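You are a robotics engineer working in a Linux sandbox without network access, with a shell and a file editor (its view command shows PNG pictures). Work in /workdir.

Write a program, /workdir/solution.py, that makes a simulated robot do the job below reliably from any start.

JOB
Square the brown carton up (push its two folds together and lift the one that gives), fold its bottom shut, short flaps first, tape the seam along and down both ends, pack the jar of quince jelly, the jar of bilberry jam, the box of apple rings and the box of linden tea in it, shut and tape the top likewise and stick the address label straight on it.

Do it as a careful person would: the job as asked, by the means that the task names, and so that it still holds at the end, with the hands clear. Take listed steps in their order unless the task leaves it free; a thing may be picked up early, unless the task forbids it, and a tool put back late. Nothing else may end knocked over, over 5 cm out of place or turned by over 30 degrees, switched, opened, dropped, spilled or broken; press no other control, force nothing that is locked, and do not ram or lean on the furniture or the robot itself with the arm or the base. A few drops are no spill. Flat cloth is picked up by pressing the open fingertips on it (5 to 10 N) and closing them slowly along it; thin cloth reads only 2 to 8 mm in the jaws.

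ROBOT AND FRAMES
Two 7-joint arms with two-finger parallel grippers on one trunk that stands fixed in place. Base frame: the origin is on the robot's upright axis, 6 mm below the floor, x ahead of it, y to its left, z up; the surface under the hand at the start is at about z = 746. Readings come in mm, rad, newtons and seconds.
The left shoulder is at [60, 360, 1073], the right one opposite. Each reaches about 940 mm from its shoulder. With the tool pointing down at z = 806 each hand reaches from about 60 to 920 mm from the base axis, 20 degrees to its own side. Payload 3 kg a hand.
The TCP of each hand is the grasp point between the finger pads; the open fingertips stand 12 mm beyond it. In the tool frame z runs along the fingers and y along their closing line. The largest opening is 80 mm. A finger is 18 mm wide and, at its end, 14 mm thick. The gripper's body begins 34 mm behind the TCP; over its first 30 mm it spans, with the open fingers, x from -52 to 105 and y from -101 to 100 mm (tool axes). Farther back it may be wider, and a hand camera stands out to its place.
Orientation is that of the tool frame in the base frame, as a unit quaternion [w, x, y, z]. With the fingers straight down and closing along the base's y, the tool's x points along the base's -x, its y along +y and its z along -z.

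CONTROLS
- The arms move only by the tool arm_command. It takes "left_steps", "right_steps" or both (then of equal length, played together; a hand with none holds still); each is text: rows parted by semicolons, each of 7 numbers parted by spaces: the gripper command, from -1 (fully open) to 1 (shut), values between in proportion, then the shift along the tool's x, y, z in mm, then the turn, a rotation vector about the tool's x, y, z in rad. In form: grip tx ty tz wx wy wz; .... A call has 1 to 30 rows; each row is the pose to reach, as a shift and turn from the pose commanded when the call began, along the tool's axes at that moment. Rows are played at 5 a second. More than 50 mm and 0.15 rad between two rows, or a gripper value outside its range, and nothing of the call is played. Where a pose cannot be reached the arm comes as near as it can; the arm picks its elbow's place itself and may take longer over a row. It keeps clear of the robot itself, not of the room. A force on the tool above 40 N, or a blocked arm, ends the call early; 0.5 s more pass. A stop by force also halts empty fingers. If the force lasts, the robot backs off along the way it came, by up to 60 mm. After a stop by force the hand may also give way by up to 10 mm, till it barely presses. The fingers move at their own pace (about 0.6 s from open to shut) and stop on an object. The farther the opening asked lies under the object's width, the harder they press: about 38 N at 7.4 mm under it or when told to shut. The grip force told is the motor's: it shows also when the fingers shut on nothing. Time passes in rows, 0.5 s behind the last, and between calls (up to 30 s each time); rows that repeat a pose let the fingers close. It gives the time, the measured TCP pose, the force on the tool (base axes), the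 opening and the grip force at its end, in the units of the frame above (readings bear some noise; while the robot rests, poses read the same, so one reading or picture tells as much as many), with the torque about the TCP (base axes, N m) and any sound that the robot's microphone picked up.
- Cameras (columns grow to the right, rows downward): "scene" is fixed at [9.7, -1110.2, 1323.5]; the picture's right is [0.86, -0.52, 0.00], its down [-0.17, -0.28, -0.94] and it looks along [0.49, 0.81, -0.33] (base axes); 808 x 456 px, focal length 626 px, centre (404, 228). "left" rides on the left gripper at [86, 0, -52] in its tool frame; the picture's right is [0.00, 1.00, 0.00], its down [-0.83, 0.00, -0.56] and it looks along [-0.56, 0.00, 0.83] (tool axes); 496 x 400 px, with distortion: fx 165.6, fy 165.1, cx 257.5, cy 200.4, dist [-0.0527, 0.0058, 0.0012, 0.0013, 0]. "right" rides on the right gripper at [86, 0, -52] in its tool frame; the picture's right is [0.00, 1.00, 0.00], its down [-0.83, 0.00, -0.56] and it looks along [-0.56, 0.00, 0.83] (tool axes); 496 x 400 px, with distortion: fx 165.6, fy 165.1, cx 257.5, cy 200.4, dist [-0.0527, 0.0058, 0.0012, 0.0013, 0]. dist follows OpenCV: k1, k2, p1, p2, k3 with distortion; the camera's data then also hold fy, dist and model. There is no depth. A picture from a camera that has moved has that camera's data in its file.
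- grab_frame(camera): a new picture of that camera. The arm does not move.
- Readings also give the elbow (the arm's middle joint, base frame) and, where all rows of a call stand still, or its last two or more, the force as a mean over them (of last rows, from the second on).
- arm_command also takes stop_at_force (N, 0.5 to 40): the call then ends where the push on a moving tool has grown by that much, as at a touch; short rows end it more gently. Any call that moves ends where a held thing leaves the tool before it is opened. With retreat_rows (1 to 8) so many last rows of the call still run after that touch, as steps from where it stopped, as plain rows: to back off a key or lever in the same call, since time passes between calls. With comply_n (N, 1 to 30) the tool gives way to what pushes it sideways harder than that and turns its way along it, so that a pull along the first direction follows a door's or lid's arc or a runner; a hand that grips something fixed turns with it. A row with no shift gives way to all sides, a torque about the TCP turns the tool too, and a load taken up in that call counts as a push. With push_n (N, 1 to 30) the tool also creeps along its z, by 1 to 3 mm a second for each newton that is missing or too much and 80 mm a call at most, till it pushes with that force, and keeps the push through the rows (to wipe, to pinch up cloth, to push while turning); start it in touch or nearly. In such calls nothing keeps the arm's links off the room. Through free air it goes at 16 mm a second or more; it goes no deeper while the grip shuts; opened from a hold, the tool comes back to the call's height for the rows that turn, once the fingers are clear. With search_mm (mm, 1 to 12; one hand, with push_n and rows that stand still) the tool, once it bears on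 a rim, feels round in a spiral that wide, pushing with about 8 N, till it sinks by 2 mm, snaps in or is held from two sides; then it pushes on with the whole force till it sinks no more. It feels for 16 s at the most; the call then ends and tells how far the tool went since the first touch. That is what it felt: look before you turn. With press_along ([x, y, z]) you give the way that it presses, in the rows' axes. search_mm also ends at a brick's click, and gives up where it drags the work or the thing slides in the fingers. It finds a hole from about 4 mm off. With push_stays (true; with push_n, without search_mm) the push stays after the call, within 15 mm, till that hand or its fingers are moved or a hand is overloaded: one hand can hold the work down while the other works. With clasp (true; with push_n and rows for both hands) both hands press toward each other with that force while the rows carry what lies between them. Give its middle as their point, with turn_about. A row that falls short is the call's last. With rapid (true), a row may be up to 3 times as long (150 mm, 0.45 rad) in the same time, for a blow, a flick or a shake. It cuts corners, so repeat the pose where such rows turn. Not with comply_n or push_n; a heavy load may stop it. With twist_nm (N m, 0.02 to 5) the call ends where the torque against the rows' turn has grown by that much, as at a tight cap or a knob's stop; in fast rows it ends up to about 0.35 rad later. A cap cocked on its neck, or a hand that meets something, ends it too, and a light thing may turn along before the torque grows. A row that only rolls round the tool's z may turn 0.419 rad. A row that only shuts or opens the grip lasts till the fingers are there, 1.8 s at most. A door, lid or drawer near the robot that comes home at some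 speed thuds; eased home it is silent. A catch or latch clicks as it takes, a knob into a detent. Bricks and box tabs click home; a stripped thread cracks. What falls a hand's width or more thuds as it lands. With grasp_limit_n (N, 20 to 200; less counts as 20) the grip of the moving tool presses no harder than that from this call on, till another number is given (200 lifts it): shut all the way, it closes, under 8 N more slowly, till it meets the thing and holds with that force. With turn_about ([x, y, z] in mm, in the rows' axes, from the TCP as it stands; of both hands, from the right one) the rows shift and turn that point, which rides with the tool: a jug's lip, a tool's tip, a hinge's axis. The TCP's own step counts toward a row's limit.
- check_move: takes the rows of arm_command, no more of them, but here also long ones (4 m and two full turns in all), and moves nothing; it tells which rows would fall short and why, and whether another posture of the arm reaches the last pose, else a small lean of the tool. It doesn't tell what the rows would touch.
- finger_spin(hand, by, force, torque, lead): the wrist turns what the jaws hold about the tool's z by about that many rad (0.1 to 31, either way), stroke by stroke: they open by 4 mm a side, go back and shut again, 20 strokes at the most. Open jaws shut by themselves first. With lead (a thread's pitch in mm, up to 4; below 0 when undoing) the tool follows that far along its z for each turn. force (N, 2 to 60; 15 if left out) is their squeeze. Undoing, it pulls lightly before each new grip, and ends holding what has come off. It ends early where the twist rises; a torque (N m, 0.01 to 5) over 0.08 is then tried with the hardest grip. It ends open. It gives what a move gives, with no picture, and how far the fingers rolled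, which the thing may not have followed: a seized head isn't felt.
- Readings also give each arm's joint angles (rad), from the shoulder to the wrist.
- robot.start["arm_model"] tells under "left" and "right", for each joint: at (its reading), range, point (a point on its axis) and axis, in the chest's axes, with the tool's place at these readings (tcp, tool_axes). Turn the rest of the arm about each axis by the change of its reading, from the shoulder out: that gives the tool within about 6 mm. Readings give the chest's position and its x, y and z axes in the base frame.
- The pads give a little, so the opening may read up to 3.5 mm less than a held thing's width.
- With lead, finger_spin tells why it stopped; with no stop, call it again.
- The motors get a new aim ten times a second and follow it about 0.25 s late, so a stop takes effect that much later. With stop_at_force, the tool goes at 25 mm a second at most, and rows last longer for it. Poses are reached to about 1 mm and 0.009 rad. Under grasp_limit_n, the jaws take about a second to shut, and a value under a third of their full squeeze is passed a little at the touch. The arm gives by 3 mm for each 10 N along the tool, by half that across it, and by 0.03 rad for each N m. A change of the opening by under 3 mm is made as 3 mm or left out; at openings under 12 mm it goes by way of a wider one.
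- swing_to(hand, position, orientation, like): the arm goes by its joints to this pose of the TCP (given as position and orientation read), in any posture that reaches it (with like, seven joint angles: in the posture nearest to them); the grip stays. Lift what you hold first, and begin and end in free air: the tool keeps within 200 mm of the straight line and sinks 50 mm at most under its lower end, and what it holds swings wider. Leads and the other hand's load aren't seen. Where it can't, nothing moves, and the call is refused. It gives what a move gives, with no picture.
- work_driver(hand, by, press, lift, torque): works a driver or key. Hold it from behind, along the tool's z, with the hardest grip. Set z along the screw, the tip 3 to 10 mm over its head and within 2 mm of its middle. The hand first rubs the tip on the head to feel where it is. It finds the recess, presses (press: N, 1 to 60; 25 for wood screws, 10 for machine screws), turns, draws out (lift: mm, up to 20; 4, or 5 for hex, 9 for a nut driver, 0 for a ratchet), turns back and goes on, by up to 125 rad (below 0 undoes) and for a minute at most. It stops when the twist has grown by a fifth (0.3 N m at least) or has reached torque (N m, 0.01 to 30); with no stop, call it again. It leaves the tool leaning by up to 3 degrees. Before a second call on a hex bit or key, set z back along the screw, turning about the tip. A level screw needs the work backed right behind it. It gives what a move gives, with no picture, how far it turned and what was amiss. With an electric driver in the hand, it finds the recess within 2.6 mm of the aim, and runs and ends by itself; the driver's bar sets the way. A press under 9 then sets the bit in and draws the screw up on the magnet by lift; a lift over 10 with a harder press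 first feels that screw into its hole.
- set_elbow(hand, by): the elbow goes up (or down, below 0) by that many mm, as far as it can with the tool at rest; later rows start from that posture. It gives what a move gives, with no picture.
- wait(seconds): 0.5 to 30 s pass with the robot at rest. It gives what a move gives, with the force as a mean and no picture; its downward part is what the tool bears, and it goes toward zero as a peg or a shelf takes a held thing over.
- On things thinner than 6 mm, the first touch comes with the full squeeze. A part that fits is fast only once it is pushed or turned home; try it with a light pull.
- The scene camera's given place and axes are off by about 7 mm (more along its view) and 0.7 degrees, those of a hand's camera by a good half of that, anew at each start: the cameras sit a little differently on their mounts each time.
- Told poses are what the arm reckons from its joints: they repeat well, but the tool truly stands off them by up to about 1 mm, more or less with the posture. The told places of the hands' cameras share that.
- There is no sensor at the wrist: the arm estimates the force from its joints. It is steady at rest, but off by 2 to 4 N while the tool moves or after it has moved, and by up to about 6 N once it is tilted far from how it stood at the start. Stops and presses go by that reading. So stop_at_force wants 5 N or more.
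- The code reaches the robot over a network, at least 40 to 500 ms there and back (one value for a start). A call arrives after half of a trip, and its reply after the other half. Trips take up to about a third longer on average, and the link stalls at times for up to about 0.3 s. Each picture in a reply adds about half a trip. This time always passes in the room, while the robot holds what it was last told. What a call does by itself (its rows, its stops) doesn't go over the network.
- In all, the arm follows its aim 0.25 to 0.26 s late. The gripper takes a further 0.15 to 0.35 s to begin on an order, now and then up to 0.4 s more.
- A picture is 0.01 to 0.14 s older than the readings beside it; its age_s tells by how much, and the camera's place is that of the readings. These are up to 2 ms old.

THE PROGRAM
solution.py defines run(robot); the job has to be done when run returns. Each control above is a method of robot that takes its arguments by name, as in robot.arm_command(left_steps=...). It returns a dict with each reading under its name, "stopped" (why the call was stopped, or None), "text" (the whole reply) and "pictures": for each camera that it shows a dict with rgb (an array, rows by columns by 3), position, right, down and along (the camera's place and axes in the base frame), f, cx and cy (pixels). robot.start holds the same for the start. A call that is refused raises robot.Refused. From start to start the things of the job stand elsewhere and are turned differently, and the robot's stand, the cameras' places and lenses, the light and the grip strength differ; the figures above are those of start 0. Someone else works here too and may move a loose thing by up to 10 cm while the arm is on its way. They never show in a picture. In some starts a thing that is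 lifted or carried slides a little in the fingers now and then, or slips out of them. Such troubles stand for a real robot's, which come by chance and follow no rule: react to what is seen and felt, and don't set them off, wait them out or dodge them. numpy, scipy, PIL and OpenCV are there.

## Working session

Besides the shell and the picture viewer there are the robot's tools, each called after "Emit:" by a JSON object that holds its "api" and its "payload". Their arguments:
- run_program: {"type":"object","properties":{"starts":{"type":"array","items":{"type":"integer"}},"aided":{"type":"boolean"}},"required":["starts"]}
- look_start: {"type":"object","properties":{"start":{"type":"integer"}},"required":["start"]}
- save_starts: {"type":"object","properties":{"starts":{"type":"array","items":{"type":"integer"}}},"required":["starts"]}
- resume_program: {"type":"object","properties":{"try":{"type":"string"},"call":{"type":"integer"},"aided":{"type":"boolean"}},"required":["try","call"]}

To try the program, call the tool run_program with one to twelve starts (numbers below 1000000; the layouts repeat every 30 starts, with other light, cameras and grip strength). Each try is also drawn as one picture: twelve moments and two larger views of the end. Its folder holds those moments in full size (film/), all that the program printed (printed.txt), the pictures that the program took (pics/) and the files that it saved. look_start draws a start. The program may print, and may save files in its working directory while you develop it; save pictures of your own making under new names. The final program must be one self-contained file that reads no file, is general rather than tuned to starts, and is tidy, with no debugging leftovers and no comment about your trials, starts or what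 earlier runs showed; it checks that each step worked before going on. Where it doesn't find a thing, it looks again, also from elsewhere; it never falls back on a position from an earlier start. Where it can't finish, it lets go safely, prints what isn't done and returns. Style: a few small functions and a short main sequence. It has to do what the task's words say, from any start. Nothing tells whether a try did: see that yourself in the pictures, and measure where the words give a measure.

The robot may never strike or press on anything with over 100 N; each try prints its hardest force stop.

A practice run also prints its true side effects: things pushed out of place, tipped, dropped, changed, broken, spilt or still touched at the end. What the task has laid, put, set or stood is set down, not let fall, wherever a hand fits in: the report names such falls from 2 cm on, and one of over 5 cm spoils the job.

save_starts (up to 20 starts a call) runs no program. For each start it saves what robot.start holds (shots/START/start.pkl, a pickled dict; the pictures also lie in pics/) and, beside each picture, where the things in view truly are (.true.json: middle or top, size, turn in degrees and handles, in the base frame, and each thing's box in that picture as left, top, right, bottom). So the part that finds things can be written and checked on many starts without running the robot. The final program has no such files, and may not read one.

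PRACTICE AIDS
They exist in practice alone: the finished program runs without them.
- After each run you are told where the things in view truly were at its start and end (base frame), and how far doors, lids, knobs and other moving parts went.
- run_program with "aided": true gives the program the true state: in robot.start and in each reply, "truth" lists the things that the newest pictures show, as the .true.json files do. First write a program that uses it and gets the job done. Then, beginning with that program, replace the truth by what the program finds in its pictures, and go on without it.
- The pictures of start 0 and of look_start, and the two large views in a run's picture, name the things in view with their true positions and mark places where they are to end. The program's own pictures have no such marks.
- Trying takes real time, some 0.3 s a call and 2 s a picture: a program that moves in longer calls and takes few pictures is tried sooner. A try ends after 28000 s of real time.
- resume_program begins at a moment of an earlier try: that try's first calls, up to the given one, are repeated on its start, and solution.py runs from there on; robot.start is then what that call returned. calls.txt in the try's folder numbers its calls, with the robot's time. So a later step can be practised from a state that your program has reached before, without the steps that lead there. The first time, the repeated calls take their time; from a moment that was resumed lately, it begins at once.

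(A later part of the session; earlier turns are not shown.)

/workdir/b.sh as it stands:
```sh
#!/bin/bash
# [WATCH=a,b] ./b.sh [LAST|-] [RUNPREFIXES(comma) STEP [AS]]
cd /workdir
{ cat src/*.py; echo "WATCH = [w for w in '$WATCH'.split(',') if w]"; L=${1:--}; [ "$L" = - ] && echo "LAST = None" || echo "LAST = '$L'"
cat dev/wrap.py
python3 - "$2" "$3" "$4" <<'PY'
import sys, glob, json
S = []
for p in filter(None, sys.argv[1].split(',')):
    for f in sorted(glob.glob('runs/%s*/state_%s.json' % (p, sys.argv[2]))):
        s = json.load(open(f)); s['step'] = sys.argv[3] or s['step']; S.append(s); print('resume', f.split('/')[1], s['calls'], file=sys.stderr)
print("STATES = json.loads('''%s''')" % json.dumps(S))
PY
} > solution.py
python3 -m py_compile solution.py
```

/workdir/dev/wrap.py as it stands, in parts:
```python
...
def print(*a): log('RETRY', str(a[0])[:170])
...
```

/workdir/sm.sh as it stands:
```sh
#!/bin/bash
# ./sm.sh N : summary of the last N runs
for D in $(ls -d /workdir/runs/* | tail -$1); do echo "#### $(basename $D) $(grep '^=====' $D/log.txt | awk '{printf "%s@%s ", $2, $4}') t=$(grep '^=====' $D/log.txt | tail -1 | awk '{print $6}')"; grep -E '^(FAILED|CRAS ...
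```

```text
truly, at the end (base frame, mm): brown carton middle [551.0, 3.0, 877.0], turned 7.0 degrees; jar of quince jelly middle [781.0, 180.0, 772.0], turned -47.0 degrees; brown carton inside top [541.0, 89.0, 922.0], turned 7.0 degrees; jar of bilberry jam middle [763.0, -151.0, 772.0], turned 106.0 degrees; box of apple rings middle [740.0, -260.0, 761.0], turned -160.0 degrees; box of linden tea middle [639.0, 419.0, 759.0], turned 133.0 degrees; address label middle [806.0, 325.0, 816.0], turned -112.0 degrees; brown carton back bottom flap middle [540.0, 142.0, 955.0], turned to 52.0 degrees (shut 90.0, open 0.0); brown carton back wall middle [536.0, 176.0, 877.0], turned to 92.1 degrees (shut 90.0, open 0.0); brown carton left bottom flap middle [466.0, 78.0, 925.0], turned to 88.8 degrees (shut 90.0, open 0.0); brown carton right bottom flap middle [622.0, 100.0, 925.0], turned to 88.8 degrees (shut 90.0, open 0.0); brown carton front bottom flap middle [547.0, 37.0, 955.0], turned to 52.2 degrees (shut 90.0, open 0.0); brown carton left wall middle [423.0, 75.0, 877.0], turned to 87.9 degrees (shut 90.0, open 0.0); brown carton back top flap middle [536.0, 175.0, 784.0], turned to 0.6 degrees (shut 90.0, open 0.0); brown carton left top flap middle [423.0, 75.0, 787.0], turned to -0.0 degrees (shut 90.0, open 0.0); blue tape gun middle [675.0, -396.0, 770.0], turned 4.0 degrees
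truly, parts that move: brown carton left bottom flap turns from 90 (shut) to 0 (open) degrees: 0 at the start, 0 to 90 on the way, 88.8 at the end; brown carton left wall turns from 90 (shut) to 0 (open) degrees: 2 at the start, 2 to 95.2 on the way, 87.9 at the end; brown carton front bottom flap turns from 90 (shut) to 0 (open) degrees: 0 at the start, -1.9 to 90.3 on the way, 52.2 at the end; brown carton back top flap turns from 90 (shut) to 0 (open) degrees: 0 at the start, 0 to 0.7 on the way, 0.6 at the end; brown carton right top flap turns from 90 (shut) to 0 (open) degrees: -0 at the start, -0 to -0 on the way, 0 at the end; brown carton back wall turns from 90 (shut) to 0 (open) degrees: 178 at the start, 84.8 to 178 on the way, 92.1 at the end; brown carton right wall turns from 90 (shut) to 0 (open) degrees: 2 at the start, 2 to 95.2 on the way, 87.9 at the end; brown carton left top flap turns from 90 (shut) to 0 (open) degrees: 0 at the start, 0 to 0 on the way, -0 at the end
CRASH tape_bottom

start 60: the program ran to its end; ended at 471 s after 220 calls; force stops 0; side effects: none; picture: runs/081_start60/film.png
truly, at the start (base frame, mm): jar of quince jelly middle [469.0, 329.0, 762.0], turned -66.0 degrees; brown carton inside top [677.0, 18.0, 820.0], turned -94.0 degrees; jar of bilberry jam middle [697.0, -301.0, 762.0], turned 77.0 degrees; box of apple rings middle [486.0, -173.0, 751.0], turned 155.0 degrees; box of linden tea middle [460.0, -49.0, 749.0], turned 3.0 degrees; address label middle [699.0, 223.0, 807.0], turned -88.0 degrees; label feeder middle [725.0, 223.0, 769.0], turned -88.0 degrees; brown carton back bottom flap middle [617.0, -149.0, 743.0], turned to 0.0 degrees (shut 90.0, open 0.0); brown carton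 right bottom flap middle [619.0, -184.0, 736.0], turned to -0.0 degrees (shut 90.0, open 0.0); brown carton back wall middle [711.0, -155.0, 743.0], turned to 178.0 degrees (shut 90.0, open 0.0); brown carton right wall middle [708.0, -190.0, 736.0], turned to 2.0 degrees (shut 90.0, open 0.0); brown carton left bottom flap middle [634.0, 56.0, 740.0], turned to 0.0 degrees (shut 90.0, open 0.0); brown carton front bottom flap middle [628.0, 21.0, 733.0], turned to 0.0 degrees (shut 90.0, open 0.0); brown carton back top flap middle [804.0, -161.0, 743.0], turned to 0.0 degrees (shut 90.0, open 0.0); brown carton right top flap middle [798.0, -196.0, 736.0], turned to -0.0 degrees (shut 90.0, open 0.0); brown carton left wall middle [724.0, 50.0, 740.0], turned to 2.0 degrees (shut 90.0, open 0.0)
truly, at the end (base frame, mm): brown carton middle [538.0, -49.0, 868.0], turned 4.0 degrees; jar of quince jelly middle [618.0, 381.0, 763.0], turned -66.0 degrees; brown carton inside top [532.0, 37.0, 913.0], turned 4.0 degrees; jar of bilberry jam middle [761.0, -379.0, 763.0], turned 77.0 degrees; box of apple rings middle [660.0, -620.0, 751.0], turned 155.0 degrees; box of linden tea middle [780.0, 382.0, 749.0], turned 3.0 degrees; address label middle [699.0, 223.0, 807.0], turned -88.0 degrees; brown carton back bottom flap middle [534.0, 90.0, 945.0], turned to 52.1 degrees (shut 90.0, open 0.0); brown carton back wall middle [532.0, 124.0, 868.0], turned to 92.1 degrees (shut 90.0, open 0.0); brown carton left bottom flap middle [457.0, 31.0, 916.0], turned to 88.8 degrees (shut 90.0, open 0.0); brown carton front bottom flap middle [536.0, -15.0, 945.0], turned to 52.2 degrees (shut 90.0, open 0.0); brown carton right bottom flap middle [613.0, 44.0, 916.0],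 turned to 88.8 degrees (shut 90.0, open 0.0); brown carton left wall middle [413.0, 29.0, 868.0], turned to 87.9 degrees (shut 90.0, open 0.0); brown carton back top flap middle [532.0, 123.0, 774.0], turned to 1.3 degrees (shut 90.0, open 0.0); brown carton front top flap middle [538.0, -49.0, 774.0], turned to -0.0 degrees (shut 90.0, open 0.0); brown carton left top flap middle [413.0, 29.0, 778.0], turned to -0.0 degrees (shut 90.0, open 0.0)
truly, parts that move: brown carton back bottom flap turns from 90 (shut) to 0 (open) degrees: 0 at the start, -1.5 to 90.3 on the way, 52.1 at the end; brown carton right bottom flap turns from 90 (shut) to 0 (open) degrees: -0 at the start, -0 to 91.3 on the way, 88.8 at the end; brown carton back wall turns from 90 (shut) to 0 (open) degrees: 178 at the start, 85.5 to 178 on the way, 92.1 at the end; brown carton right wall turns from 90 (shut) to 0 (open) degrees: 2 at the start, 2 to 94.5 on the way, 87.9 at the end; brown carton left bottom flap turns from 90 (shut) to 0 (open) degrees: 0 at the start, 0 to 90 on the way, 88.8 at the end; brown carton front bottom flap turns from 90 (shut) to 0 (open) degrees: 0 at the start, -2.2 to 90.3 on the way, 52.2 at the end; brown carton back top flap turns from 90 (shut) to 0 (open) degrees: 0 at the start, 0 to 1.3 on the way, 1.3 at the end; brown carton right top flap turns from 90 (shut) to 0 (open) degrees: -0 at the start, -0 to -0 on the way, -0 at the end
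CRASH tape_bottom

start 63: the program ran to its end; ended at 449 s after 214 calls; force stops 0; side effects: none; picture: runs/081_start63/film.png
truly, at the start (base frame, mm): brown carton middle [459.0, 113.0, 739.0], turned -50.0 degrees; jar of quince jelly middle [467.0, 343.0, 768.0], turned -24.0 degrees; brown carton inside top [424.0, 85.0, 826.0], turned -50.0 degrees; jar of bilberry jam middle [405.0, -140.0, 768.0], turned 23.0 degrees; box of apple rings middle [357.0, -263.0, 757.0], turned -89.0 degrees; box of linden tea middle [497.0, 453.0, 755.0], turned 68.0 degrees; address label middle [650.0, 348.0, 812.0], turned -81.0 degrees; brown carton left top flap middle [505.0, 198.0, 746.0], turned to 0.0 degrees (shut 90.0, open 0.0); label feeder middle [675.0, 352.0, 775.0], turned -81.0 degrees; brown carton front top flap middle [531.0, 174.0, 739.0], turned to 0.0 degrees (shut 90.0, open 0.0); brown carton back bottom flap middle [496.0, -77.0, 749.0], turned to 0.0 degrees (shut 90.0, open 0.0); brown carton left wall middle [436.0, 140.0, 746.0], turned to 2.0 degrees (shut 90.0, open 0.0); brown carton right bottom flap middle [521.0, -102.0, 742.0], turned to -0.0 degrees (shut 90.0, open 0.0); brown carton back wall middle [568.0, -17.0, 749.0], turned to 178.0 degrees (shut 90.0, open 0.0); brown carton right wall middle [591.0, -44.0, 742.0], turned to 2.0 degrees (shut 90.0, open 0.0); brown carton back top flap middle [640.0, 43.0, 749.0], turned to 0.0 degrees (shut 90.0, open 0.0)
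truly, at the end (base frame, mm): brown carton middle [525.0, 5.0, 874.0], turned 9.0 degrees; jar of quince jelly middle [759.0, 220.0, 768.0], turned -24.0 degrees; brown carton inside top [511.0, 91.0, 918.0], turned 9.0 degrees; jar of bilberry jam middle [682.0, -439.0, 768.0], turned 23.0 degrees; box of apple rings middle [760.0, -521.0, 757.0], turned -89.0 degrees; box of linden tea middle [497.0, 453.0, 755.0], turned 68.0 degrees; address label middle [650.0, 348.0, 812.0], turned -81.0 degrees; brown carton back bottom flap middle [509.0, 144.0, 951.0], turned to 52.2 degrees (shut 90.0, open 0.0); brown carton back wall middle [503.0, 178.0, 874.0], turned to 92.1 degrees (shut 90.0, open 0.0); brown carton left bottom flap middle [437.0, 78.0, 921.0], turned to 88.8 degrees (shut 90.0, open 0.0); brown carton right bottom flap middle [592.0, 106.0, 921.0], turned to 88.8 degrees (shut 90.0, open 0.0); brown carton front bottom flap middle [520.0, 39.0, 951.0], turned to 52.2 degrees (shut 90.0, open 0.0); brown carton left wall middle [394.0, 72.0, 874.0], turned to 87.9 degrees (shut 90.0, open 0.0); brown carton back top flap middle [503.0, 177.0, 780.0], turned to 0.4 degrees (shut 90.0, open 0.0); blue tape gun middle [422.0, -412.0, 766.0], turned -9.0 degrees; brown carton left top flap middle [394.0, 72.0, 784.0], turned to 0.2 degrees (shut 90.0, open 0.0)
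truly, parts that move: brown carton left top flap turns from 90 (shut) to 0 (open) degrees: 0 at the start, 0 to 0.3 on the way, 0.2 at the end; brown carton front top flap turns from 90 (shut) to 0 (open) degrees: 0 at the start, -0.2 to 0.7 on the way, 0.2 at the end; brown carton back bottom flap turns from 90 (shut) to 0 (open) degrees: 0 at the start, -1.5 to 90.3 on the way, 52.2 at the end; brown carton left wall turns from 90 (shut) to 0 (open) degrees: 2 at the start, 2 to 94.6 on the way, 87.9 at the end; brown carton right bottom flap turns from 90 (shut) to 0 (open) degrees: -0 at the start, -0.1 to 92 on the way, 88.8 at the end; brown carton back wall turns from 90 (shut) to 0 (open) degrees: 178 at the start, 85.4 to 178 on the way, 92.1 at the end; brown carton right wall turns from 90 (shut) to 0 (open) degrees: 2 at the start, 2 to 94.6 on the way, 87.9 at the end; brown carton back top flap turns from 90 (shut) to 0 (open) degrees: 0 at the start, 0 to 0.7 on the way, 0.4 at the end
CRASH tape_bottom

start 64: the program ran to its end; ended at 394 s after 202 calls; force stops 0; side effects: none; picture: runs/081_start64/film.png
truly, at the start (base frame, mm): brown carton middle [398.0, 49.0, 750.0], turned -78.0 degrees; jar of quince jelly middle [387.0, 241.0, 779.0], turned 167.0 degrees; brown carton inside top [355.0, 40.0, 837.0], turned -78.0 degrees; jar of bilberry jam middle [532.0, -302.0, 779.0], turned -124.0 degrees; box of apple rings middle [408.0, -340.0, 768.0], turned -149.0 degrees; box of linden tea middle [516.0, 335.0, 766.0], turned 95.0 degrees; address label middle [673.0, 248.0, 823.0], turned -59.0 degrees; leaflet middle [762.0, -103.0, 881.0], turned -73.0 degrees; brown carton back top flap middle [526.0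, -97.0, 760.0], turned to 0.0 degrees (shut 90.0, open 0.0); brown carton right top flap middle [529.0, -132.0, 753.0], turned to -0.0 degrees (shut 90.0, open 0.0); brown carton back wall middle [434.0, -117.0, 760.0], turned to 178.0 degrees (shut 90.0, open 0.0); brown carton right wall middle [442.0, -151.0, 753.0], turned to 2.0 degrees (shut 90.0, open 0.0); label feeder middle [695.0, 261.0, 786.0], turned -59.0 degrees; brown carton left top flap middle [479.0, 103.0, 757.0], turned to 0.0 degrees (shut 90.0, open 0.0); brown carton front top flap middle [490.0, 69.0, 750.0], turned to 0.0 degrees (shut 90.0, open 0.0); brown carton right bottom flap middle [354.0, -170.0, 753.0], turned to -0.0 degrees (shut 90.0, open 0.0)
truly, at the end (base frame, mm): brown carton middle [449.0, 57.0, 885.0], turned 18.0 degrees; jar of quince jelly middle [640.0, 399.0, 779.0], turned 167.0 degrees; brown carton inside top [422.0, 140.0, 929.0], turned 18.0 degrees; jar of bilberry jam middle [602.0, -340.0, 779.0], turned -124.0 degrees; box of apple rings middle [720.0, -440.0, 768.0], turned -149.0 degrees; box of linden tea middle [516.0, 335.0, 766.0], turned 95.0 degrees; address label middle [673.0, 248.0, 823.0], turned -59.0 degrees; brown carton back bottom flap middle [412.0, 192.0, 962.0], turned to 52.0 degrees (shut 90.0, open 0.0); brown carton right bottom flap middle [500.0, 166.0, 932.0], turned to 88.9 degrees (shut 90.0, open 0.0); brown carton back wall middle [401.0, 224.0, 885.0], turned to 92.1 degrees (shut 90.0, open 0.0); brown carton front bottom flap middle [438.0, 89.0, 962.0], turned to 52.2 degrees (shut 90.0, open 0.0); brown carton left bottom flap middle [351.0, 115.0, 932.0], turned to 88.9 degrees (shut 90.0, open 0.0); brown carton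 back top flap middle [402.0, 223.0, 791.0], turned to 2.1 degrees (shut 90.0, open 0.0); brown carton left wall middle [309.0, 103.0, 885.0], turned to 87.9 degrees (shut 90.0, open 0.0); brown carton right top flap middle [541.0, 178.0, 795.0], turned to 0.0 degrees (shut 90.0, open 0.0); brown carton front top flap middle [449.0, 57.0, 791.0], turned to -0.4 degrees (shut 90.0, open 0.0)
truly, parts that move: brown carton back top flap turns from 90 (shut) to 0 (open) degrees: 0 at the start, 0 to 2.1 on the way, 2.1 at the end; brown carton right top flap turns from 90 (shut) to 0 (open) degrees: -0 at the start, -0 to -0 on the way, 0 at the end; brown carton back wall turns from 90 (shut) to 0 (open) degrees: 178 at the start, 85.1 to 178 on the way, 92.1 at the end; brown carton right wall turns from 90 (shut) to 0 (open) degrees: 2 at the start, 2 to 94.9 on the way, 87.9 at the end; brown carton left top flap turns from 90 (shut) to 0 (open) degrees: 0 at the start, 0 to 0 on the way, -0 at the end; brown carton front top flap turns from 90 (shut) to 0 (open) degrees: 0 at the start, -0.4 to 1.9 on the way, -0.4 at the end; brown carton right bottom flap turns from 90 (shut) to 0 (open) degrees: -0 at the start, -0 to 91 on the way, 88.9 at the end; brown carton left wall turns from 90 (shut) to 0 (open) degrees: 2 at the start, 2 to 94.9 on the way, 87.9 at the end
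CRASH tape_bottom

start 69: the program ran to its end; ended at 409 s after 220 calls; force stops 0; side effects: none; picture: runs/081_start69/film.png
truly, at the start (base frame, mm): brown carton middle [529.0, 36.0, 739.0], turned -102.0 degrees; jar of quince jelly middle [477.0, 304.0, 768.0], turned -99.0 degrees; brown carton inside top [485.0, 45.0, 825.0], turned -102.0 degrees; jar of bilberry jam middle [577.0, -345.0, 768.0], turned 135.0 degrees; box of apple rings middle [382.0, -324.0, 757.0], turned -116.0 degrees; box of linden tea middle [406.0, 286.0, 755.0], turned 172.0 degrees; address label middle [713.0, 178.0, 812.0], turned -92.0 degrees; brown carton right top flap middle [575.0, -183.0, 742.0], turned to -0.0 degrees (shut 90.0, open 0.0); brown carton back top flap middle [586.0, -150.0, 748.0], turned to 0.0 degrees (shut 90.0, open 0.0); brown carton right wall middle [487.0, -165.0, 742.0], turned to 2.0 degrees (shut 90.0, open 0.0); brown carton back wall middle [494.0, -131.0, 748.0], turned to 178.0 degrees (shut 90.0, open 0.0); brown carton right bottom flap middle [399.0, -147.0, 742.0], turned to -0.0 degrees (shut 90.0, open 0.0); brown carton back bottom flap middle [402.0, -112.0, 748.0], turned to 0.0 degrees (shut 90.0, open 0.0); label feeder middle [739.0, 177.0, 774.0], turned -92.0 degrees; leaflet middle [834.0, -161.0, 869.0], turned -110.0 degrees; blue tape gun middle [496.0, -491.0, 766.0], turned 1.0 degrees
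truly, at the end (base frame, mm): brown carton middle [515.0, -16.0, 873.0], turned 8.0 degrees; jar of quince jelly middle [619.0, 339.0, 768.0], turned -99.0 degrees; brown carton inside top [503.0, 70.0, 918.0], turned 8.0 degrees; jar of bilberry jam middle [659.0, -420.0, 768.0], turned 135.0 degrees; box of apple rings middle [739.0, -500.0, 757.0], turned -86.0 degrees; box of linden tea middle [738.0, 380.0, 755.0], turned -128.0 degrees; address label middle [713.0, 178.0, 812.0], turned -92.0 degrees; brown carton back bottom flap middle [501.0, 123.0, 951.0], turned to 51.9 degrees (shut 90.0, open 0.0); brown carton back wall middle [497.0, 157.0, 873.0], turned to 92.0 degrees (shut 90.0, open 0.0); brown carton left bottom flap middle [428.0, 58.0, 921.0], turned to 88.8 degrees (shut 90.0, open 0.0); brown carton right bottom flap middle [584.0, 82.0, 921.0], turned to 88.8 degrees (shut 90.0, open 0.0); brown carton front bottom flap middle [510.0, 18.0, 951.0], turned to 52.0 degrees (shut 90.0, open 0.0); brown carton left wall middle [385.0, 54.0, 873.0], turned to 88.0 degrees (shut 90.0, open 0.0); brown carton back top flap middle [497.0, 156.0, 779.0], turned to 1.0 degrees (shut 90.0, open 0.0); blue tape gun middle [496.0, -491.0, 766.0], turned 1.0 degrees; brown carton left top flap middle [385.0, 54.0, 783.0], turned to 0.0 degrees (shut 90.0, open 0.0)
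truly, parts that move: brown carton right top flap turns from 90 (shut) to 0 (open) degrees: -0 at the start, -0 to -0 on the way, -0 at the end; brown carton back top flap turns from 90 (shut) to 0 (open) degrees: 0 at the start, -0.3 to 1 on the way, 1 at the end; brown carton right wall turns from 90 (shut) to 0 (open) degrees: 2 at the start, 2 to 94.9 on the way, 88 at the end; brown carton back wall turns from 90 (shut) to 0 (open) degrees: 178 at the start, 85.1 to 178 on the way, 92 at the end; brown carton right bottom flap turns from 90 (shut) to 0 (open) degrees: -0 at the start, -0 to 93.3 on the way, 88.8 at the end; brown carton back bottom flap turns from 90 (shut) to 0 (open) degrees: 0 at the start, -1.5 to 90.3 on the way, 51.9 at the end; brown carton left wall turns from 90 (shut) to 0 (open) degrees: 2 at the start, 2 to 94.9 on the way, 88 at the end; brown carton left top flap turns from 90 (shut) to 0 (open) degrees: 0 at the start, 0 to 0 on the way, 0 at the end
CRASH tape_bottom

start 71: the program ran to its end; ended at 480 s after 220 calls; force stops 0; side effects: none; picture: runs/081_start71/film.png
truly, at the start (base frame, mm): brown carton middle [419.0, 82.0, 749.0], turned -72.0 degrees; jar of quince jelly middle [496.0, 444.0, 778.0], turned -140.0 degrees; brown carton inside top [377.0, 68.0, 836.0], turned -72.0 degrees; jar of bilberry jam middle [517.0, -237.0, 778.0], turned 124.0 degrees; box of apple rings middle [301.0, -245.0, 767.0], turned -163.0 degrees; box of linden tea middle [595.0, 205.0, 765.0], turned 125.0 degrees; address label middle [726.0, 256.0, 822.0], turned -112.0 degrees; leaflet middle [740.0, -95.0, 880.0], turned -93.0 degrees; brown carton back top flap middle [562.0, -50.0, 759.0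], turned to 0.0 degrees (shut 90.0, open 0.0); brown carton right wall middle [483.0, -112.0, 752.0], turned to 2.0 degrees (shut 90.0, open 0.0); brown carton back wall middle [472.0, -79.0, 759.0], turned to 178.0 degrees (shut 90.0, open 0.0); blue tape gun middle [523.0, -404.0, 776.0], turned -4.0 degrees; brown carton left top flap middle [494.0, 144.0, 756.0], turned to 0.0 degrees (shut 90.0, open 0.0); brown carton right bottom flap middle [398.0, -140.0, 752.0], turned to -0.0 degrees (shut 90.0, open 0.0); brown carton back bottom flap middle [383.0, -108.0, 759.0], turned to 0.0 degrees (shut 90.0, open 0.0); label feeder middle [750.0, 246.0, 785.0], turned -112.0 degrees
truly, at the end (base frame, mm): brown carton middle [464.0, 58.0, 884.0], turned 18.0 degrees; jar of quince jelly middle [561.0, 460.0, 778.0], turned -140.0 degrees; brown carton inside top [437.0, 141.0, 928.0], turned 18.0 degrees; jar of bilberry jam middle [741.0, -398.0, 778.0], turned -176.0 degrees; box of apple rings middle [459.0, -520.0, 767.0], turned 166.0 degrees; box of linden tea middle [600.0, 340.0, 765.0], turned 65.0 degrees; address label middle [726.0, 256.0, 822.0], turned -112.0 degrees; brown carton back bottom flap middle [427.0, 193.0, 961.0], turned to 52.3 degrees (shut 90.0, open 0.0); brown carton right bottom flap middle [515.0, 167.0, 931.0], turned to 88.9 degrees (shut 90.0, open 0.0); brown carton back wall middle [417.0, 225.0, 884.0], turned to 92.2 degrees (shut 90.0, open 0.0); brown carton front bottom flap middle [453.0, 91.0, 961.0], turned to 52.4 degrees (shut 90.0, open 0.0); brown carton left bottom flap middle [366.0, 116.0, 931.0], turned to 88.9 degrees (shut 90.0, open 0.0); brown carton left wall middle [324.0, 105.0, 884.0], turned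 to 87.8 degrees (shut 90.0, open 0.0); brown carton back top flap middle [417.0, 225.0, 790.0], turned to 0.9 degrees (shut 90.0, open 0.0); blue tape gun middle [523.0, -404.0, 776.0], turned -4.0 degrees; brown carton left top flap middle [324.0, 105.0, 794.0], turned to -0.0 degrees (shut 90.0, open 0.0)
truly, parts that move: brown carton back top flap turns from 90 (shut) to 0 (open) degrees: 0 at the start, 0 to 0.9 on the way, 0.9 at the end; brown carton right wall turns from 90 (shut) to 0 (open) degrees: 2 at the start, 2 to 94.8 on the way, 87.8 at the end; brown carton back wall turns from 90 (shut) to 0 (open) degrees: 178 at the start, 85.2 to 178 on the way, 92.2 at the end; brown carton left top flap turns from 90 (shut) to 0 (open) degrees: 0 at the start, 0 to 0 on the way, -0 at the end; brown carton right bottom flap turns from 90 (shut) to 0 (open) degrees: -0 at the start, -0 to 91.6 on the way, 88.9 at the end; brown carton back bottom flap turns from 90 (shut) to 0 (open) degrees: 0 at the start, -1.5 to 90.3 on the way, 52.3 at the end; brown carton front top flap turns from 90 (shut) to 0 (open) degrees: 0 at the start, 0 to 1.3 on the way, 0.1 at the end; brown carton left wall turns from 90 (shut) to 0 (open) degrees: 2 at the start, 2 to 94.8 on the way, 87.8 at the end
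CRASH tape_bottom

start 73: the program ran to its end; ended at 396 s after 206 calls; force stops 0; side effects: none; picture: runs/081_start73/film.png
truly, at the start (base frame, mm): brown carton middle [606.0, -83.0, 735.0], turned -110.0 degrees; jar of quince jelly middle [479.0, 197.0, 764.0], turned -160.0 degrees; brown carton inside top [564.0, -68.0, 822.0], turned -110.0 degrees; jar of bilberry jam middle [368.0, -206.0, 764.0], turned 82.0 degrees; box of apple rings middle [437.0, -399.0, 753.0], turned 92.0 degrees; box of linden tea middle [599.0, 168.0, 751.0], turned 153.0 degrees; address label middle [742.0, 166.0, 808.0], turned -72.0 degrees; label feeder middle [767.0, 174.0, 771.0], turned -72.0 degrees; brown carton back wall middle [547.0, -243.0, 745.0], turned to 178.0 degrees (shut 90.0, open 0.0); brown carton back top flap middle [635.0, -275.0, 745.0], turned to 0.0 degrees (shut 90.0, open 0.0); brown carton right top flap middle [620.0, -307.0, 738.0], turned to -0.0 degrees (shut 90.0, open 0.0); brown carton back bottom flap middle [459.0, -210.0, 745.0], turned to 0.0 degrees (shut 90.0, open 0.0); brown carton right bottom flap middle [451.0, -245.0, 738.0], turned to -0.0 degrees (shut 90.0, open 0.0); leaflet middle [840.0, -210.0, 866.0], turned -112.0 degrees; brown carton left wall middle [618.0, -50.0, 742.0], turned to 2.0 degrees (shut 90.0, open 0.0); brown carton front top flap middle [694.0, -116.0, 735.0], turned to 0.0 degrees (shut 90.0, open 0.0)
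truly, at the end (base frame, mm): brown carton middle [535.0, -10.0, 870.0], turned 7.0 degrees; jar of quince jelly middle [679.0, 300.0, 764.0], turned -160.0 degrees; brown carton inside top [524.0, 76.0, 914.0], turned 7.0 degrees; jar of bilberry jam middle [699.0, -480.0, 764.0], turned 81.0 degrees; box of apple rings middle [437.0, -399.0, 753.0], turned 92.0 degrees; box of linden tea middle [779.0, 358.0, 751.0], turned 153.0 degrees; address label middle [742.0, 166.0, 808.0], turned -72.0 degrees; brown carton back bottom flap middle [524.0, 129.0, 947.0], turned to 52.0 degrees (shut 90.0, open 0.0); brown carton back wall middle [519.0, 163.0, 870.0], turned to 92.2 degrees (shut 90.0, open 0.0); brown carton left bottom flap middle [449.0, 65.0, 917.0], turned to 88.9 degrees (shut 90.0, open 0.0); brown carton right bottom flap middle [605.0, 87.0, 917.0], turned to 88.9 degrees (shut 90.0, open 0.0); brown carton front bottom flap middle [531.0, 24.0, 947.0], turned to 52.1 degrees (shut 90.0, open 0.0); brown carton left wall middle [406.0, 61.0, 870.0], turned to 87.8 degrees (shut 90.0, open 0.0); brown carton back top flap middle [519.0, 162.0, 776.0], turned to 0.8 degrees (shut 90.0, open 0.0); brown carton left top flap middle [406.0, 61.0, 780.0], turned to 0.0 degrees (shut 90.0, open 0.0); brown carton front top flap middle [535.0, -10.0, 776.0], turned to 0.0 degrees (shut 90.0, open 0.0)
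truly, parts that move: brown carton back wall turns from 90 (shut) to 0 (open) degrees: 178 at the start, 85.5 to 178 on the way, 92.2 at the end; brown carton back top flap turns from 90 (shut) to 0 (open) degrees: 0 at the start, 0 to 0.8 on the way, 0.8 at the end; brown carton right top flap turns from 90 (shut) to 0 (open) degrees: -0 at the start, -0 to -0 on the way, -0 at the end; brown carton back bottom flap turns from 90 (shut) to 0 (open) degrees: 0 at the start, -1.5 to 90.3 on the way, 52 at the end; brown carton right bottom flap turns from 90 (shut) to 0 (open) degrees: -0 at the start, -0 to 94.1 on the way, 88.9 at the end; brown carton left wall turns from 90 (shut) to 0 (open) degrees: 2 at the start, 2 to 94.5 on the way, 87.8 at the end; brown carton front top flap turns from 90 (shut) to 0 (open) degrees: 0 at the start, 0 to 1.3 on the way, 0 at the end; brown carton left top flap turns from 90 (shut) to 0 (open) degrees: 0 at the start, 0 to 0 on the way, 0 at the end
CRASH tape_bottom
```

```bash
cd /workdir; ./sm.sh 12
```

```text
#### 081_start45 survey@0 make_room@20 square_up@83 stand_up@123 fold_bottom@141 tape_bottom@179  t=391.5
CRASH Traceback (most recent call last):
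#### 081_start46 survey@0 make_room@20 square_up@96 stand_up@134 fold_bottom@152 tape_bottom@190  t=388.4
CRASH Traceback (most recent call last):
#### 081_start49 survey@0 make_room@20 square_up@58 stand_up@96 fold_bottom@114 tape_bottom@152  t=299.2
CRASH Traceback (most recent call last):
#### 081_start52 survey@0 make_room@20 square_up@77 stand_up@115 fold_bottom@133 tape_bottom@171  t=324.7
CRASH Traceback (most recent call last):
#### 081_start57 survey@0 make_room@20 square_up@96 stand_up@135 fold_bottom@153 tape_bottom@191  t=378.4
CRASH Traceback (most recent call last):
#### 081_start59 survey@0 make_room@20 square_up@69 stand_up@106 fold_bottom@124 tape_bottom@162  t=331.6
 [46] in_place linden tea False (.07,.64) (526.1,307.2,42.2) true (558,363,759,223,0)
CRASH Traceback (most recent call last):
#### 081_start60 survey@0 make_room@20 square_up@96 stand_up@134 fold_bottom@152 tape_bottom@190  t=419.0
CRASH Traceback (most recent call last):
#### 081_start63 survey@0 make_room@20 square_up@77 stand_up@128 fold_bottom@146 tape_bottom@184  t=396.6
CRASH Traceback (most recent call last):
#### 081_start64 survey@0 make_room@20 square_up@77 stand_up@116 fold_bottom@134 tape_bottom@172  t=346.0
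CRASH Traceback (most recent call last):
#### 081_start69 survey@0 make_room@20 square_up@96 stand_up@134 fold_bottom@152 tape_bottom@190  t=364.9
CRASH Traceback (most recent call last):
#### 081_start71 survey@0 make_room@20 square_up@96 stand_up@134 fold_bottom@152 tape_bottom@190  t=424.5
CRASH Traceback (most recent call last):
#### 081_start73 survey@0 make_room@20 square_up@83 stand_up@120 fold_bottom@138 tape_bottom@176  t=350.6
CRASH Traceback (most recent call last):
```

```bash
cd /workdir && tail -14 runs/081_start73/log.txt | cut -c1-200; cat src/i_tape.py
```

```text
    if act and not attempt(bench, act): raise Failed('gave up')
                   ~~~~~~~^^^^^^^^^^^^
  File "solution.py", line 1516, in attempt
    act(bench)
    ~~~^^^^^^^
  File "solution.py", line 1344, in tape_bottom
    tape(bench, BOTTOM_RIM)
    ~~~~^^^^^^^^^^^^^^^^^^^
  File "solution.py", line 1337, in tape
    carry(bench, 'tape gun', lambda held: lay_tape(bench, top), put_back=True)
    ~~~~~^^^^^^^^^^^^^^^^^^^^^^^^^^^^^^^^^^^^^^^^^^^^^^^^^^^^^^^^^^^^^^^^^^^^^
TypeError: carry() got an unexpected keyword argument 'put_back'

END lb=89 rb=89 fb=52 bb=52 w=88 c(527.0,76.5,870.0) yaw-83
# ------------------------------------------------------------------ taping

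# The roller's way: along the seam, over the top face, and the gun's pitch.
TO_FAR_END = [(165, 80, 88), (150, -50, 100)]
ONTO_SEAM = [(132, -3, 100), (131, 5, 98), (127, 12, 95), (120, 12, 92), (116, 5, 92), (70, 5, 92)]
ALONG_SEAM = [(40, 5, 92), (0, 5, 80), (-50, 4, 60), (-110, 3, 45)]
TO_NEAR_END = [(-120, 4, 40), (-128, 4, 30), (-137, -1, 20), (-139, -12, 12), (-136, -16, 12)]
ON_NEAR_END = (-131.5, -16, 12)
CUT = [(-128, -55, 12), (-130, -55, 25), (-131, -55, 45), (-136, -55, 55), (-140, -55, 65), (-160, -55, 65)]
AWAY = [(-170, 40, 65), (50, 80, 65)]


def gun_grip(bench, top):
    """See from the left hand how the gun lies in the right one. Gives the hand's pose in the gun's frame."""
    raised = above(bench.arms.aimed['right'], 200)
    bench.travel({'left': top @ shift(-30, 0, 280) @ aim('left', pitch=-40), 'right': raised})
    bench.arms.lead('right', top @ shift(y=-170) @ gun_at(130, 100, 85), top @ gun_at(*TO_FAR_END[0]))
    hand = bench.arms.pose('right')
    pose, quality = fit(GUN_ON_EDGE, bench.look(['left']), hand @ inv(GUN_GRIP) @ turn(X, 90))
    grip = turn(X, 90) @ inv(pose) @ hand
    return grip if quality > .35 else GUN_GRIP


def lay_tape(bench, top):
    """The left hand holds the flaps down while the right one runs the gun up the far end, along and down the near."""
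    arms = bench.arms
    grip = gun_grip(bench, top)

    def run_gun(way, **pace):
        arms.heard = ''
        arms.lead('right', *(top @ gun_at(*place, grip) for place in way), **pace)
        return arms.heard
    astride = top @ tips((-70, 0, 0), DOWN)
    arms.lead('left', above(astride, 80))
    arms.lead('left', above(astride, 25), speed=80)
    arms.lead('left', above(astride, -4), speed=25)
    arms.bear(['left'], 4.5)
    top = above(top, (arms.pose('left') - astride)[2, 3])
    run_gun(TO_FAR_END)
    caught = next((along for along in range(133, 116, -2) if 'rip' in run_gun([(along, -50, 100)], speed=15)), None)
    if not caught:
        raise Failed('the tape does not catch')
    run_gun([(caught, -10, 100), *ONTO_SEAM], speed=20)
    beside = top @ tips((0, 62, -9), aim('left', 40, 90), 9)
    arms.lead('left', above(astride, 40), shift(0, 150, 60) @ astride, above(beside, 30))
    arms.lead('left', beside, speed=25)
    run_gun(ALONG_SEAM, speed=30)
    run_gun(TO_NEAR_END, speed=25, spin=20)
    arms.creep(['right'], top[:3, 0], 2, slack=8)
    top = arms.aimed['right'] @ inv(gun_at(*ON_NEAR_END, grip))
    run_gun(CUT, speed=25, spin=15)
    run_gun(AWAY[:1], speed=100)
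    arms.lead('left', above(beside, 35), top @ shift(0, 190, 130) @ aim('left', 0, 45), speed=120)
    run_gun(AWAY[1:])


def look_at_ends(bench):
    """Views of the shut carton from beyond each of its ends."""
    frame = above(bench.at['carton'], size_of(bench, 'carton')[2] + 90)
    hand, views = 'left' if frame[1, 3] > 0 else 'right', []
    for end in (1, -1):
        bench.travel({hand: frame @ level(0, end * 150, 0, -end * 90) @ DOWN}, 200)
        views += bench.look([hand])
    bench.home([hand])
    return views


def is_taped(bench, height):
    """Whether tape, which is redder than the card beside it, shows along the seam and well down both ends."""
    top, views = above(bench.at['carton'], height + CARD), look_at_ends(bench)

    def contrast(view, strip):
        red, green, _ = np.log(sample(view.smooth, view.project(apply(top, [strip, strip * (5, 1, 1)]))) + 1).T
        return (red - green) @ (1, -1)
    seam = np.maximum(*(contrast(view, grid((-9, 9), range(-110, 111, 10), (0,))) for view in views))
    ends = [contrast(view, grid((-9, 9), (end * 124,), range(-40, -10, 3))) for view, end in zip(views, (1, -1))]
    return all(np.mean(part > .07) > .8 for part in (seam, *ends))


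def tape(bench, height):
    """Tape the flaps at a height shut."""
    slide_shut(bench, height, bench.spots['taping'])
    top = above(look_over(bench), height + CARD) @ turn(Z, -90)
    bench.home()
    carry(bench, 'tape gun', lambda held: lay_tape(bench, top), put_back=True)
    bench.locate('carton')
    if not is_taped(bench, height):
        raise Failed('the tape does not cover the seam and both ends')


def tape_bottom(bench):
    tape(bench, BOTTOM_RIM)


def tape_top(bench):
    tape(bench, TOP_RIM)
```

```bash
cd /workdir && sed -i "s/, put_back=True//" src/i_tape.py && cat > dev/lint.py <<'E'
import ast, builtins, glob, inspect, re, symtable
src = ''.join(open(f).read() for f in sorted(glob.glob('/workdir/src/*.py')))
G = {}; exec(compile(src, 'src', 'exec'), G); tree = ast.parse(src)
def walk(t):
    for s in t.get_symbols():
        if s.is_global() and s.is_referenced() and s.get_name() not in G and not hasattr(builtins, s.get_name()): print('undefined', s.get_name(), t.get_name())
    for c in t.get_children(): walk(c)
walk(symtable.symtable(src, 'src', 'exec'))
meths = {}
for c in G.values():
    if inspect.isclass(c) and c.__module__ == 'builtins':
        for n, f in vars(c).items():
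            if inspect.isfunction(f): meths.setdefault(n, []).append((c.__name__.lower(), f))
for top in ast.walk(tree):
    if not isinstance(top, ast.FunctionDef): continue
    stored = {n.id for n in ast.walk(top) if isinstance(n, ast.Name) and isinstance(n.ctx, ast.Store)} | {n.arg for n in ast.walk(top) if isinstance(n, ast.arg)}
    loaded = {n.id for n in ast.walk(top) if isinstance(n, ast.Name) and isinstance(n.ctx, ast.Load)}
    if stored - loaded - {'_', 'self'}: print('unused local', top.name, stored - loaded - {'_'})
    stored |= {n.name for n in ast.walk(top) if isinstance(n, ast.FunctionDef) and n is not top}
    for n in ast.walk(top):
        if not isinstance(n, ast.Call): continue
        star = any(isinstance(a, ast.Starred) for a in n.args)
        args = [0 for a in n.args if not isinstance(a, ast.Starred)]; kw = {k.arg: 0 for k in n.keywords if k.arg}
        fs = []
        if isinstance(n.func, ast.Name) and inspect.isfunction(G.get(n.func.id)):
            if n.func.id in stored: print('shadowed', top.name, n.func.id)
            fs = [G[n.func.id]]
        elif isinstance(n.func, ast.Attribute):
            owner = ast.unparse(n.func.value).split('.')[-1]
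            if owner in ('arms', 'bench', 'self'):
                fs = [f for c, f in meths.get(n.func.attr, []) if owner in (c, 'self')]; args = [0] + args
                if not fs: print('no method', n.lineno, n.func.attr)
        ok = not fs
        for f in fs:
            try: (inspect.signature(f).bind_partial if star else inspect.signature(f).bind)(*args, **kw); ok = True
            except TypeError: pass
        if not ok: print('bad call', n.lineno, ast.unparse(n)[:80])
for name in [*G, *meths]:
    if not name.startswith('__') and name != 'run' and len(re.findall(r'\b%s\b' % name, src)) < 2: print('unused', name)
for i, l in enumerate(src.split('\n')):
    if len(l) > 122: print('long', i + 1)
E
echo 'python3 dev/lint.py' >> b.sh; ./b.sh; cat src/j_pack.py src/k_label.py
```

```text
undefined x top
undefined y top
undefined z top
undefined angle top
undefined a top
undefined b top
undefined c top
undefined yaw top
undefined r top
unused local tape {'held'}
# ------------------------------------------------------------------ packing


def stow(bench, name, place):
    """Carry one of the goods into the open carton, where place(hand) gives the hand's pose but for its height."""
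    arms, hand = bench.arms, bench.hand_for[name]

    def deliver(held):
        def goal():
            pose = bench.at['carton'] @ place(hand)
            lowest = apply(pose @ held, bench.shapes[name][0].corners)[:, 2].min()
            return above(pose, bench.top + CARD + 2 - lowest)
        bench.travel({hand: above(goal(), 260)})
        if not bench.unmoved('carton'):
            bench.locate('carton')
            bench.travel({hand: above(goal(), 260)})
        arms.lead(hand, above(goal(), 190), above(goal(), 130), speed=90)
        arms.feel(hand, goal(), 20)
    carry(bench, name, deliver)
    del bench.at[name]
    arms.grip([hand], arms.gap(hand) + 16)
    arms.lead(hand, above(arms.aimed[hand], 28), speed=50)


def pack_box(bench, name):
    """Set a box down with its edge on the far short flap, and push it on to that end of the carton."""
    arms = bench.arms
    stow(bench, name, lambda hand: shift(26, -24 * SIDE[hand]) @ aim(hand, 13))
    hand = bench.hand_for[name]

    def reach(along, height, lean):
        return bench.at['carton'] @ shift(26, along * SIDE[hand], height) @ aim(hand, lean)
    clear = size_of(bench, name)[2] + 32
    arms.lead(hand, reach(17, clear, -6), speed=50, spin=20)
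    arms.grip([hand], 0)
    arms.lead(hand, reach(17, 44, -6), reach(-13, 44, 0), speed=30)
    for gap in (15, 30, 45):
        arms.grip([hand], gap)
    arms.lead(hand, reach(0, 50, 0), reach(0, 220, 0), speed=90)


def pack_jar(bench, name):
    """Stand a jar between the boxes."""
    stow(bench, name, lambda hand: turn(Z, 180 * JARS.index(name)) @ shift(31) @ aim(hand, pitch=-4))
    hand = bench.hand_for[name]
    bench.arms.lead(hand, above(bench.arms.aimed[hand], 140), speed=90)


def pack(bench):
    for name in (*BOXES[::-1], *JARS):
        if name in bench.at:
            bench.locate('carton')
            (pack_box if name in BOXES else pack_jar)(bench, name)
    bench.home()


# ------------------------------------------------------------------ labelling


def take_label(bench):
    """Pinch the end that hangs over the feeder, from the side, and peel the label off. Gives the hand's swivel."""
    arms = bench.arms
    feeder = bench.approach('feeder', lambda: {'left': bench.at['feeder'] @ shift(-20, 0, 200) @ DOWN})
    label = above(feeder, 75.5)
    beside = label @ shift(0, 45, 6)
    swivel = next((angle for angle in range(0, 50, 5) if stretch('left', beside @ label_pinch(angle)) < 695), 50)
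    pinch = label_pinch(swivel)
    arms.opening['left'] = 40
    arms.lead('left', beside @ shift(-20, 5, 100) @ pinch, beside @ pinch)
    arms.lead('left', label @ shift(0, 10, 6) @ pinch, label @ pinch, speed=30)
    arms.grip(['left'], 0)
    arms.lead('left', above(label, 45) @ pinch, label @ shift(-10, 0, 90) @ pinch, speed=30)
    return swivel


def check_label_held(bench, place, pinch):
    """Bring the label over its place, and see from the right hand that it has come along."""
    bench.travel({'left': above(pinch, 40)}, 230)
    bench.travel({'right': place @ shift(60, -20, 240) @ aim('right', pitch=25)})
    if fit(LABEL, bench.look(['right']), place @ shift(0, -2, 48) @ turn(X, 28))[1] < .35:
        raise Failed('the label is not in the hand')


def lay_label(bench, place, swivel):
    """Lay the label's free edge on the carton, hold it there while the left hand lets go, and dab it down."""
    arms = bench.arms

    def dab(x, y):
        touch = place @ tips((x, y, 0), aim('right', 20, 90), 9)
        arms.lead('right', above(arms.aimed['right'], 16), above(touch, 16), speed=80)
        arms.lead('right', above(touch, -3), speed=25)
        arms.bear(['right'], 3)
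    pinch = place @ shift(0, -4, 18) @ label_pinch(swivel, 9)
    check_label_held(bench, place, pinch)
    arms.opening['right'] = 0
    bench.travel({'right': place @ tips((40, -90, 40), aim('right', 20, 90))}, 200)
    arms.lead('left', above(pinch, 25), pinch, speed=30)
    dab(40, -20)
    dab(-35, -22)
    arms.grip(['left'], 8)
    arms.lead('left', shift(y=45, z=6) @ pinch, speed=20)
    arms.lead('left', shift(y=150, z=100) @ pinch)
    for spot in ((0, 0), (42, -24), (42, 26), (-42, 26)):
        dab(*spot)


def find_label(bench):
    """The label's pose on the carton."""
    views = look_at_ends(bench)
    bench.in_place('carton', views)
    place = bench.at['carton'] @ LABEL_PLACE
    rough, _ = next(scan(LABEL, views, place[:3, 3], (160, 160), lambda spots: norm(spots - place[:3, 3], axis=2) < 50))
    label, quality = fit(LABEL, views, level(*rough[:3, 3], wrap(yaw_of(rough), 180)))
    if quality < .5 or abs(yaw_of(inv(place) @ label)) > 8:
        raise Failed('the label does not lie straight on the carton')
    return label


def stick_label(bench):
    slide_shut(bench, TOP_RIM, bench.spots['folding'] @ turn(Z, 90))
    place = look_over(bench) @ LABEL_PLACE
    lay_label(bench, place, take_label(bench))
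    bench.arms.opening = dict.fromkeys(SIDE, 80)
    bench.home()


def press_label(bench):
    """Dab the whole label down with the flat fingertips."""
    arms, label = bench.arms, find_label(bench)
    dabs = [label @ tips((x * (-1) ** row, y, 0), aim('right', 0, 90))
            for row, y in enumerate((-29, -10, 10, 29)) for x in (-42, -14, 14, 42)]
    arms.opening['right'] = 0
    bench.travel({'right': above(dabs[0], 15)}, 200)
    arms.lead('right', above(dabs[0], -2), speed=15)
    depth = (arms.bear(['right'], 3.5)['right'] - dabs[0])[2, 3]
    arms.lead('right', *(above(dab, depth + height) for dab in dabs for height in (11, 0, 0, 11)), speed=25)
    arms.lead('right', above(dabs[-1], 40))
    arms.opening['right'] = 80
    bench.home()
    find_label(bench)
```

```bash
cd /workdir && sed -i "s/if s.is_global() and s.is_referenced()/if t.get_name() != 'top' and s.is_global() and s.is_referenced()/; s/{'_', 'self'}/{'_', 'self', 'held'}/" dev/lint.py; ./b.sh
```

```text
(no output)
```

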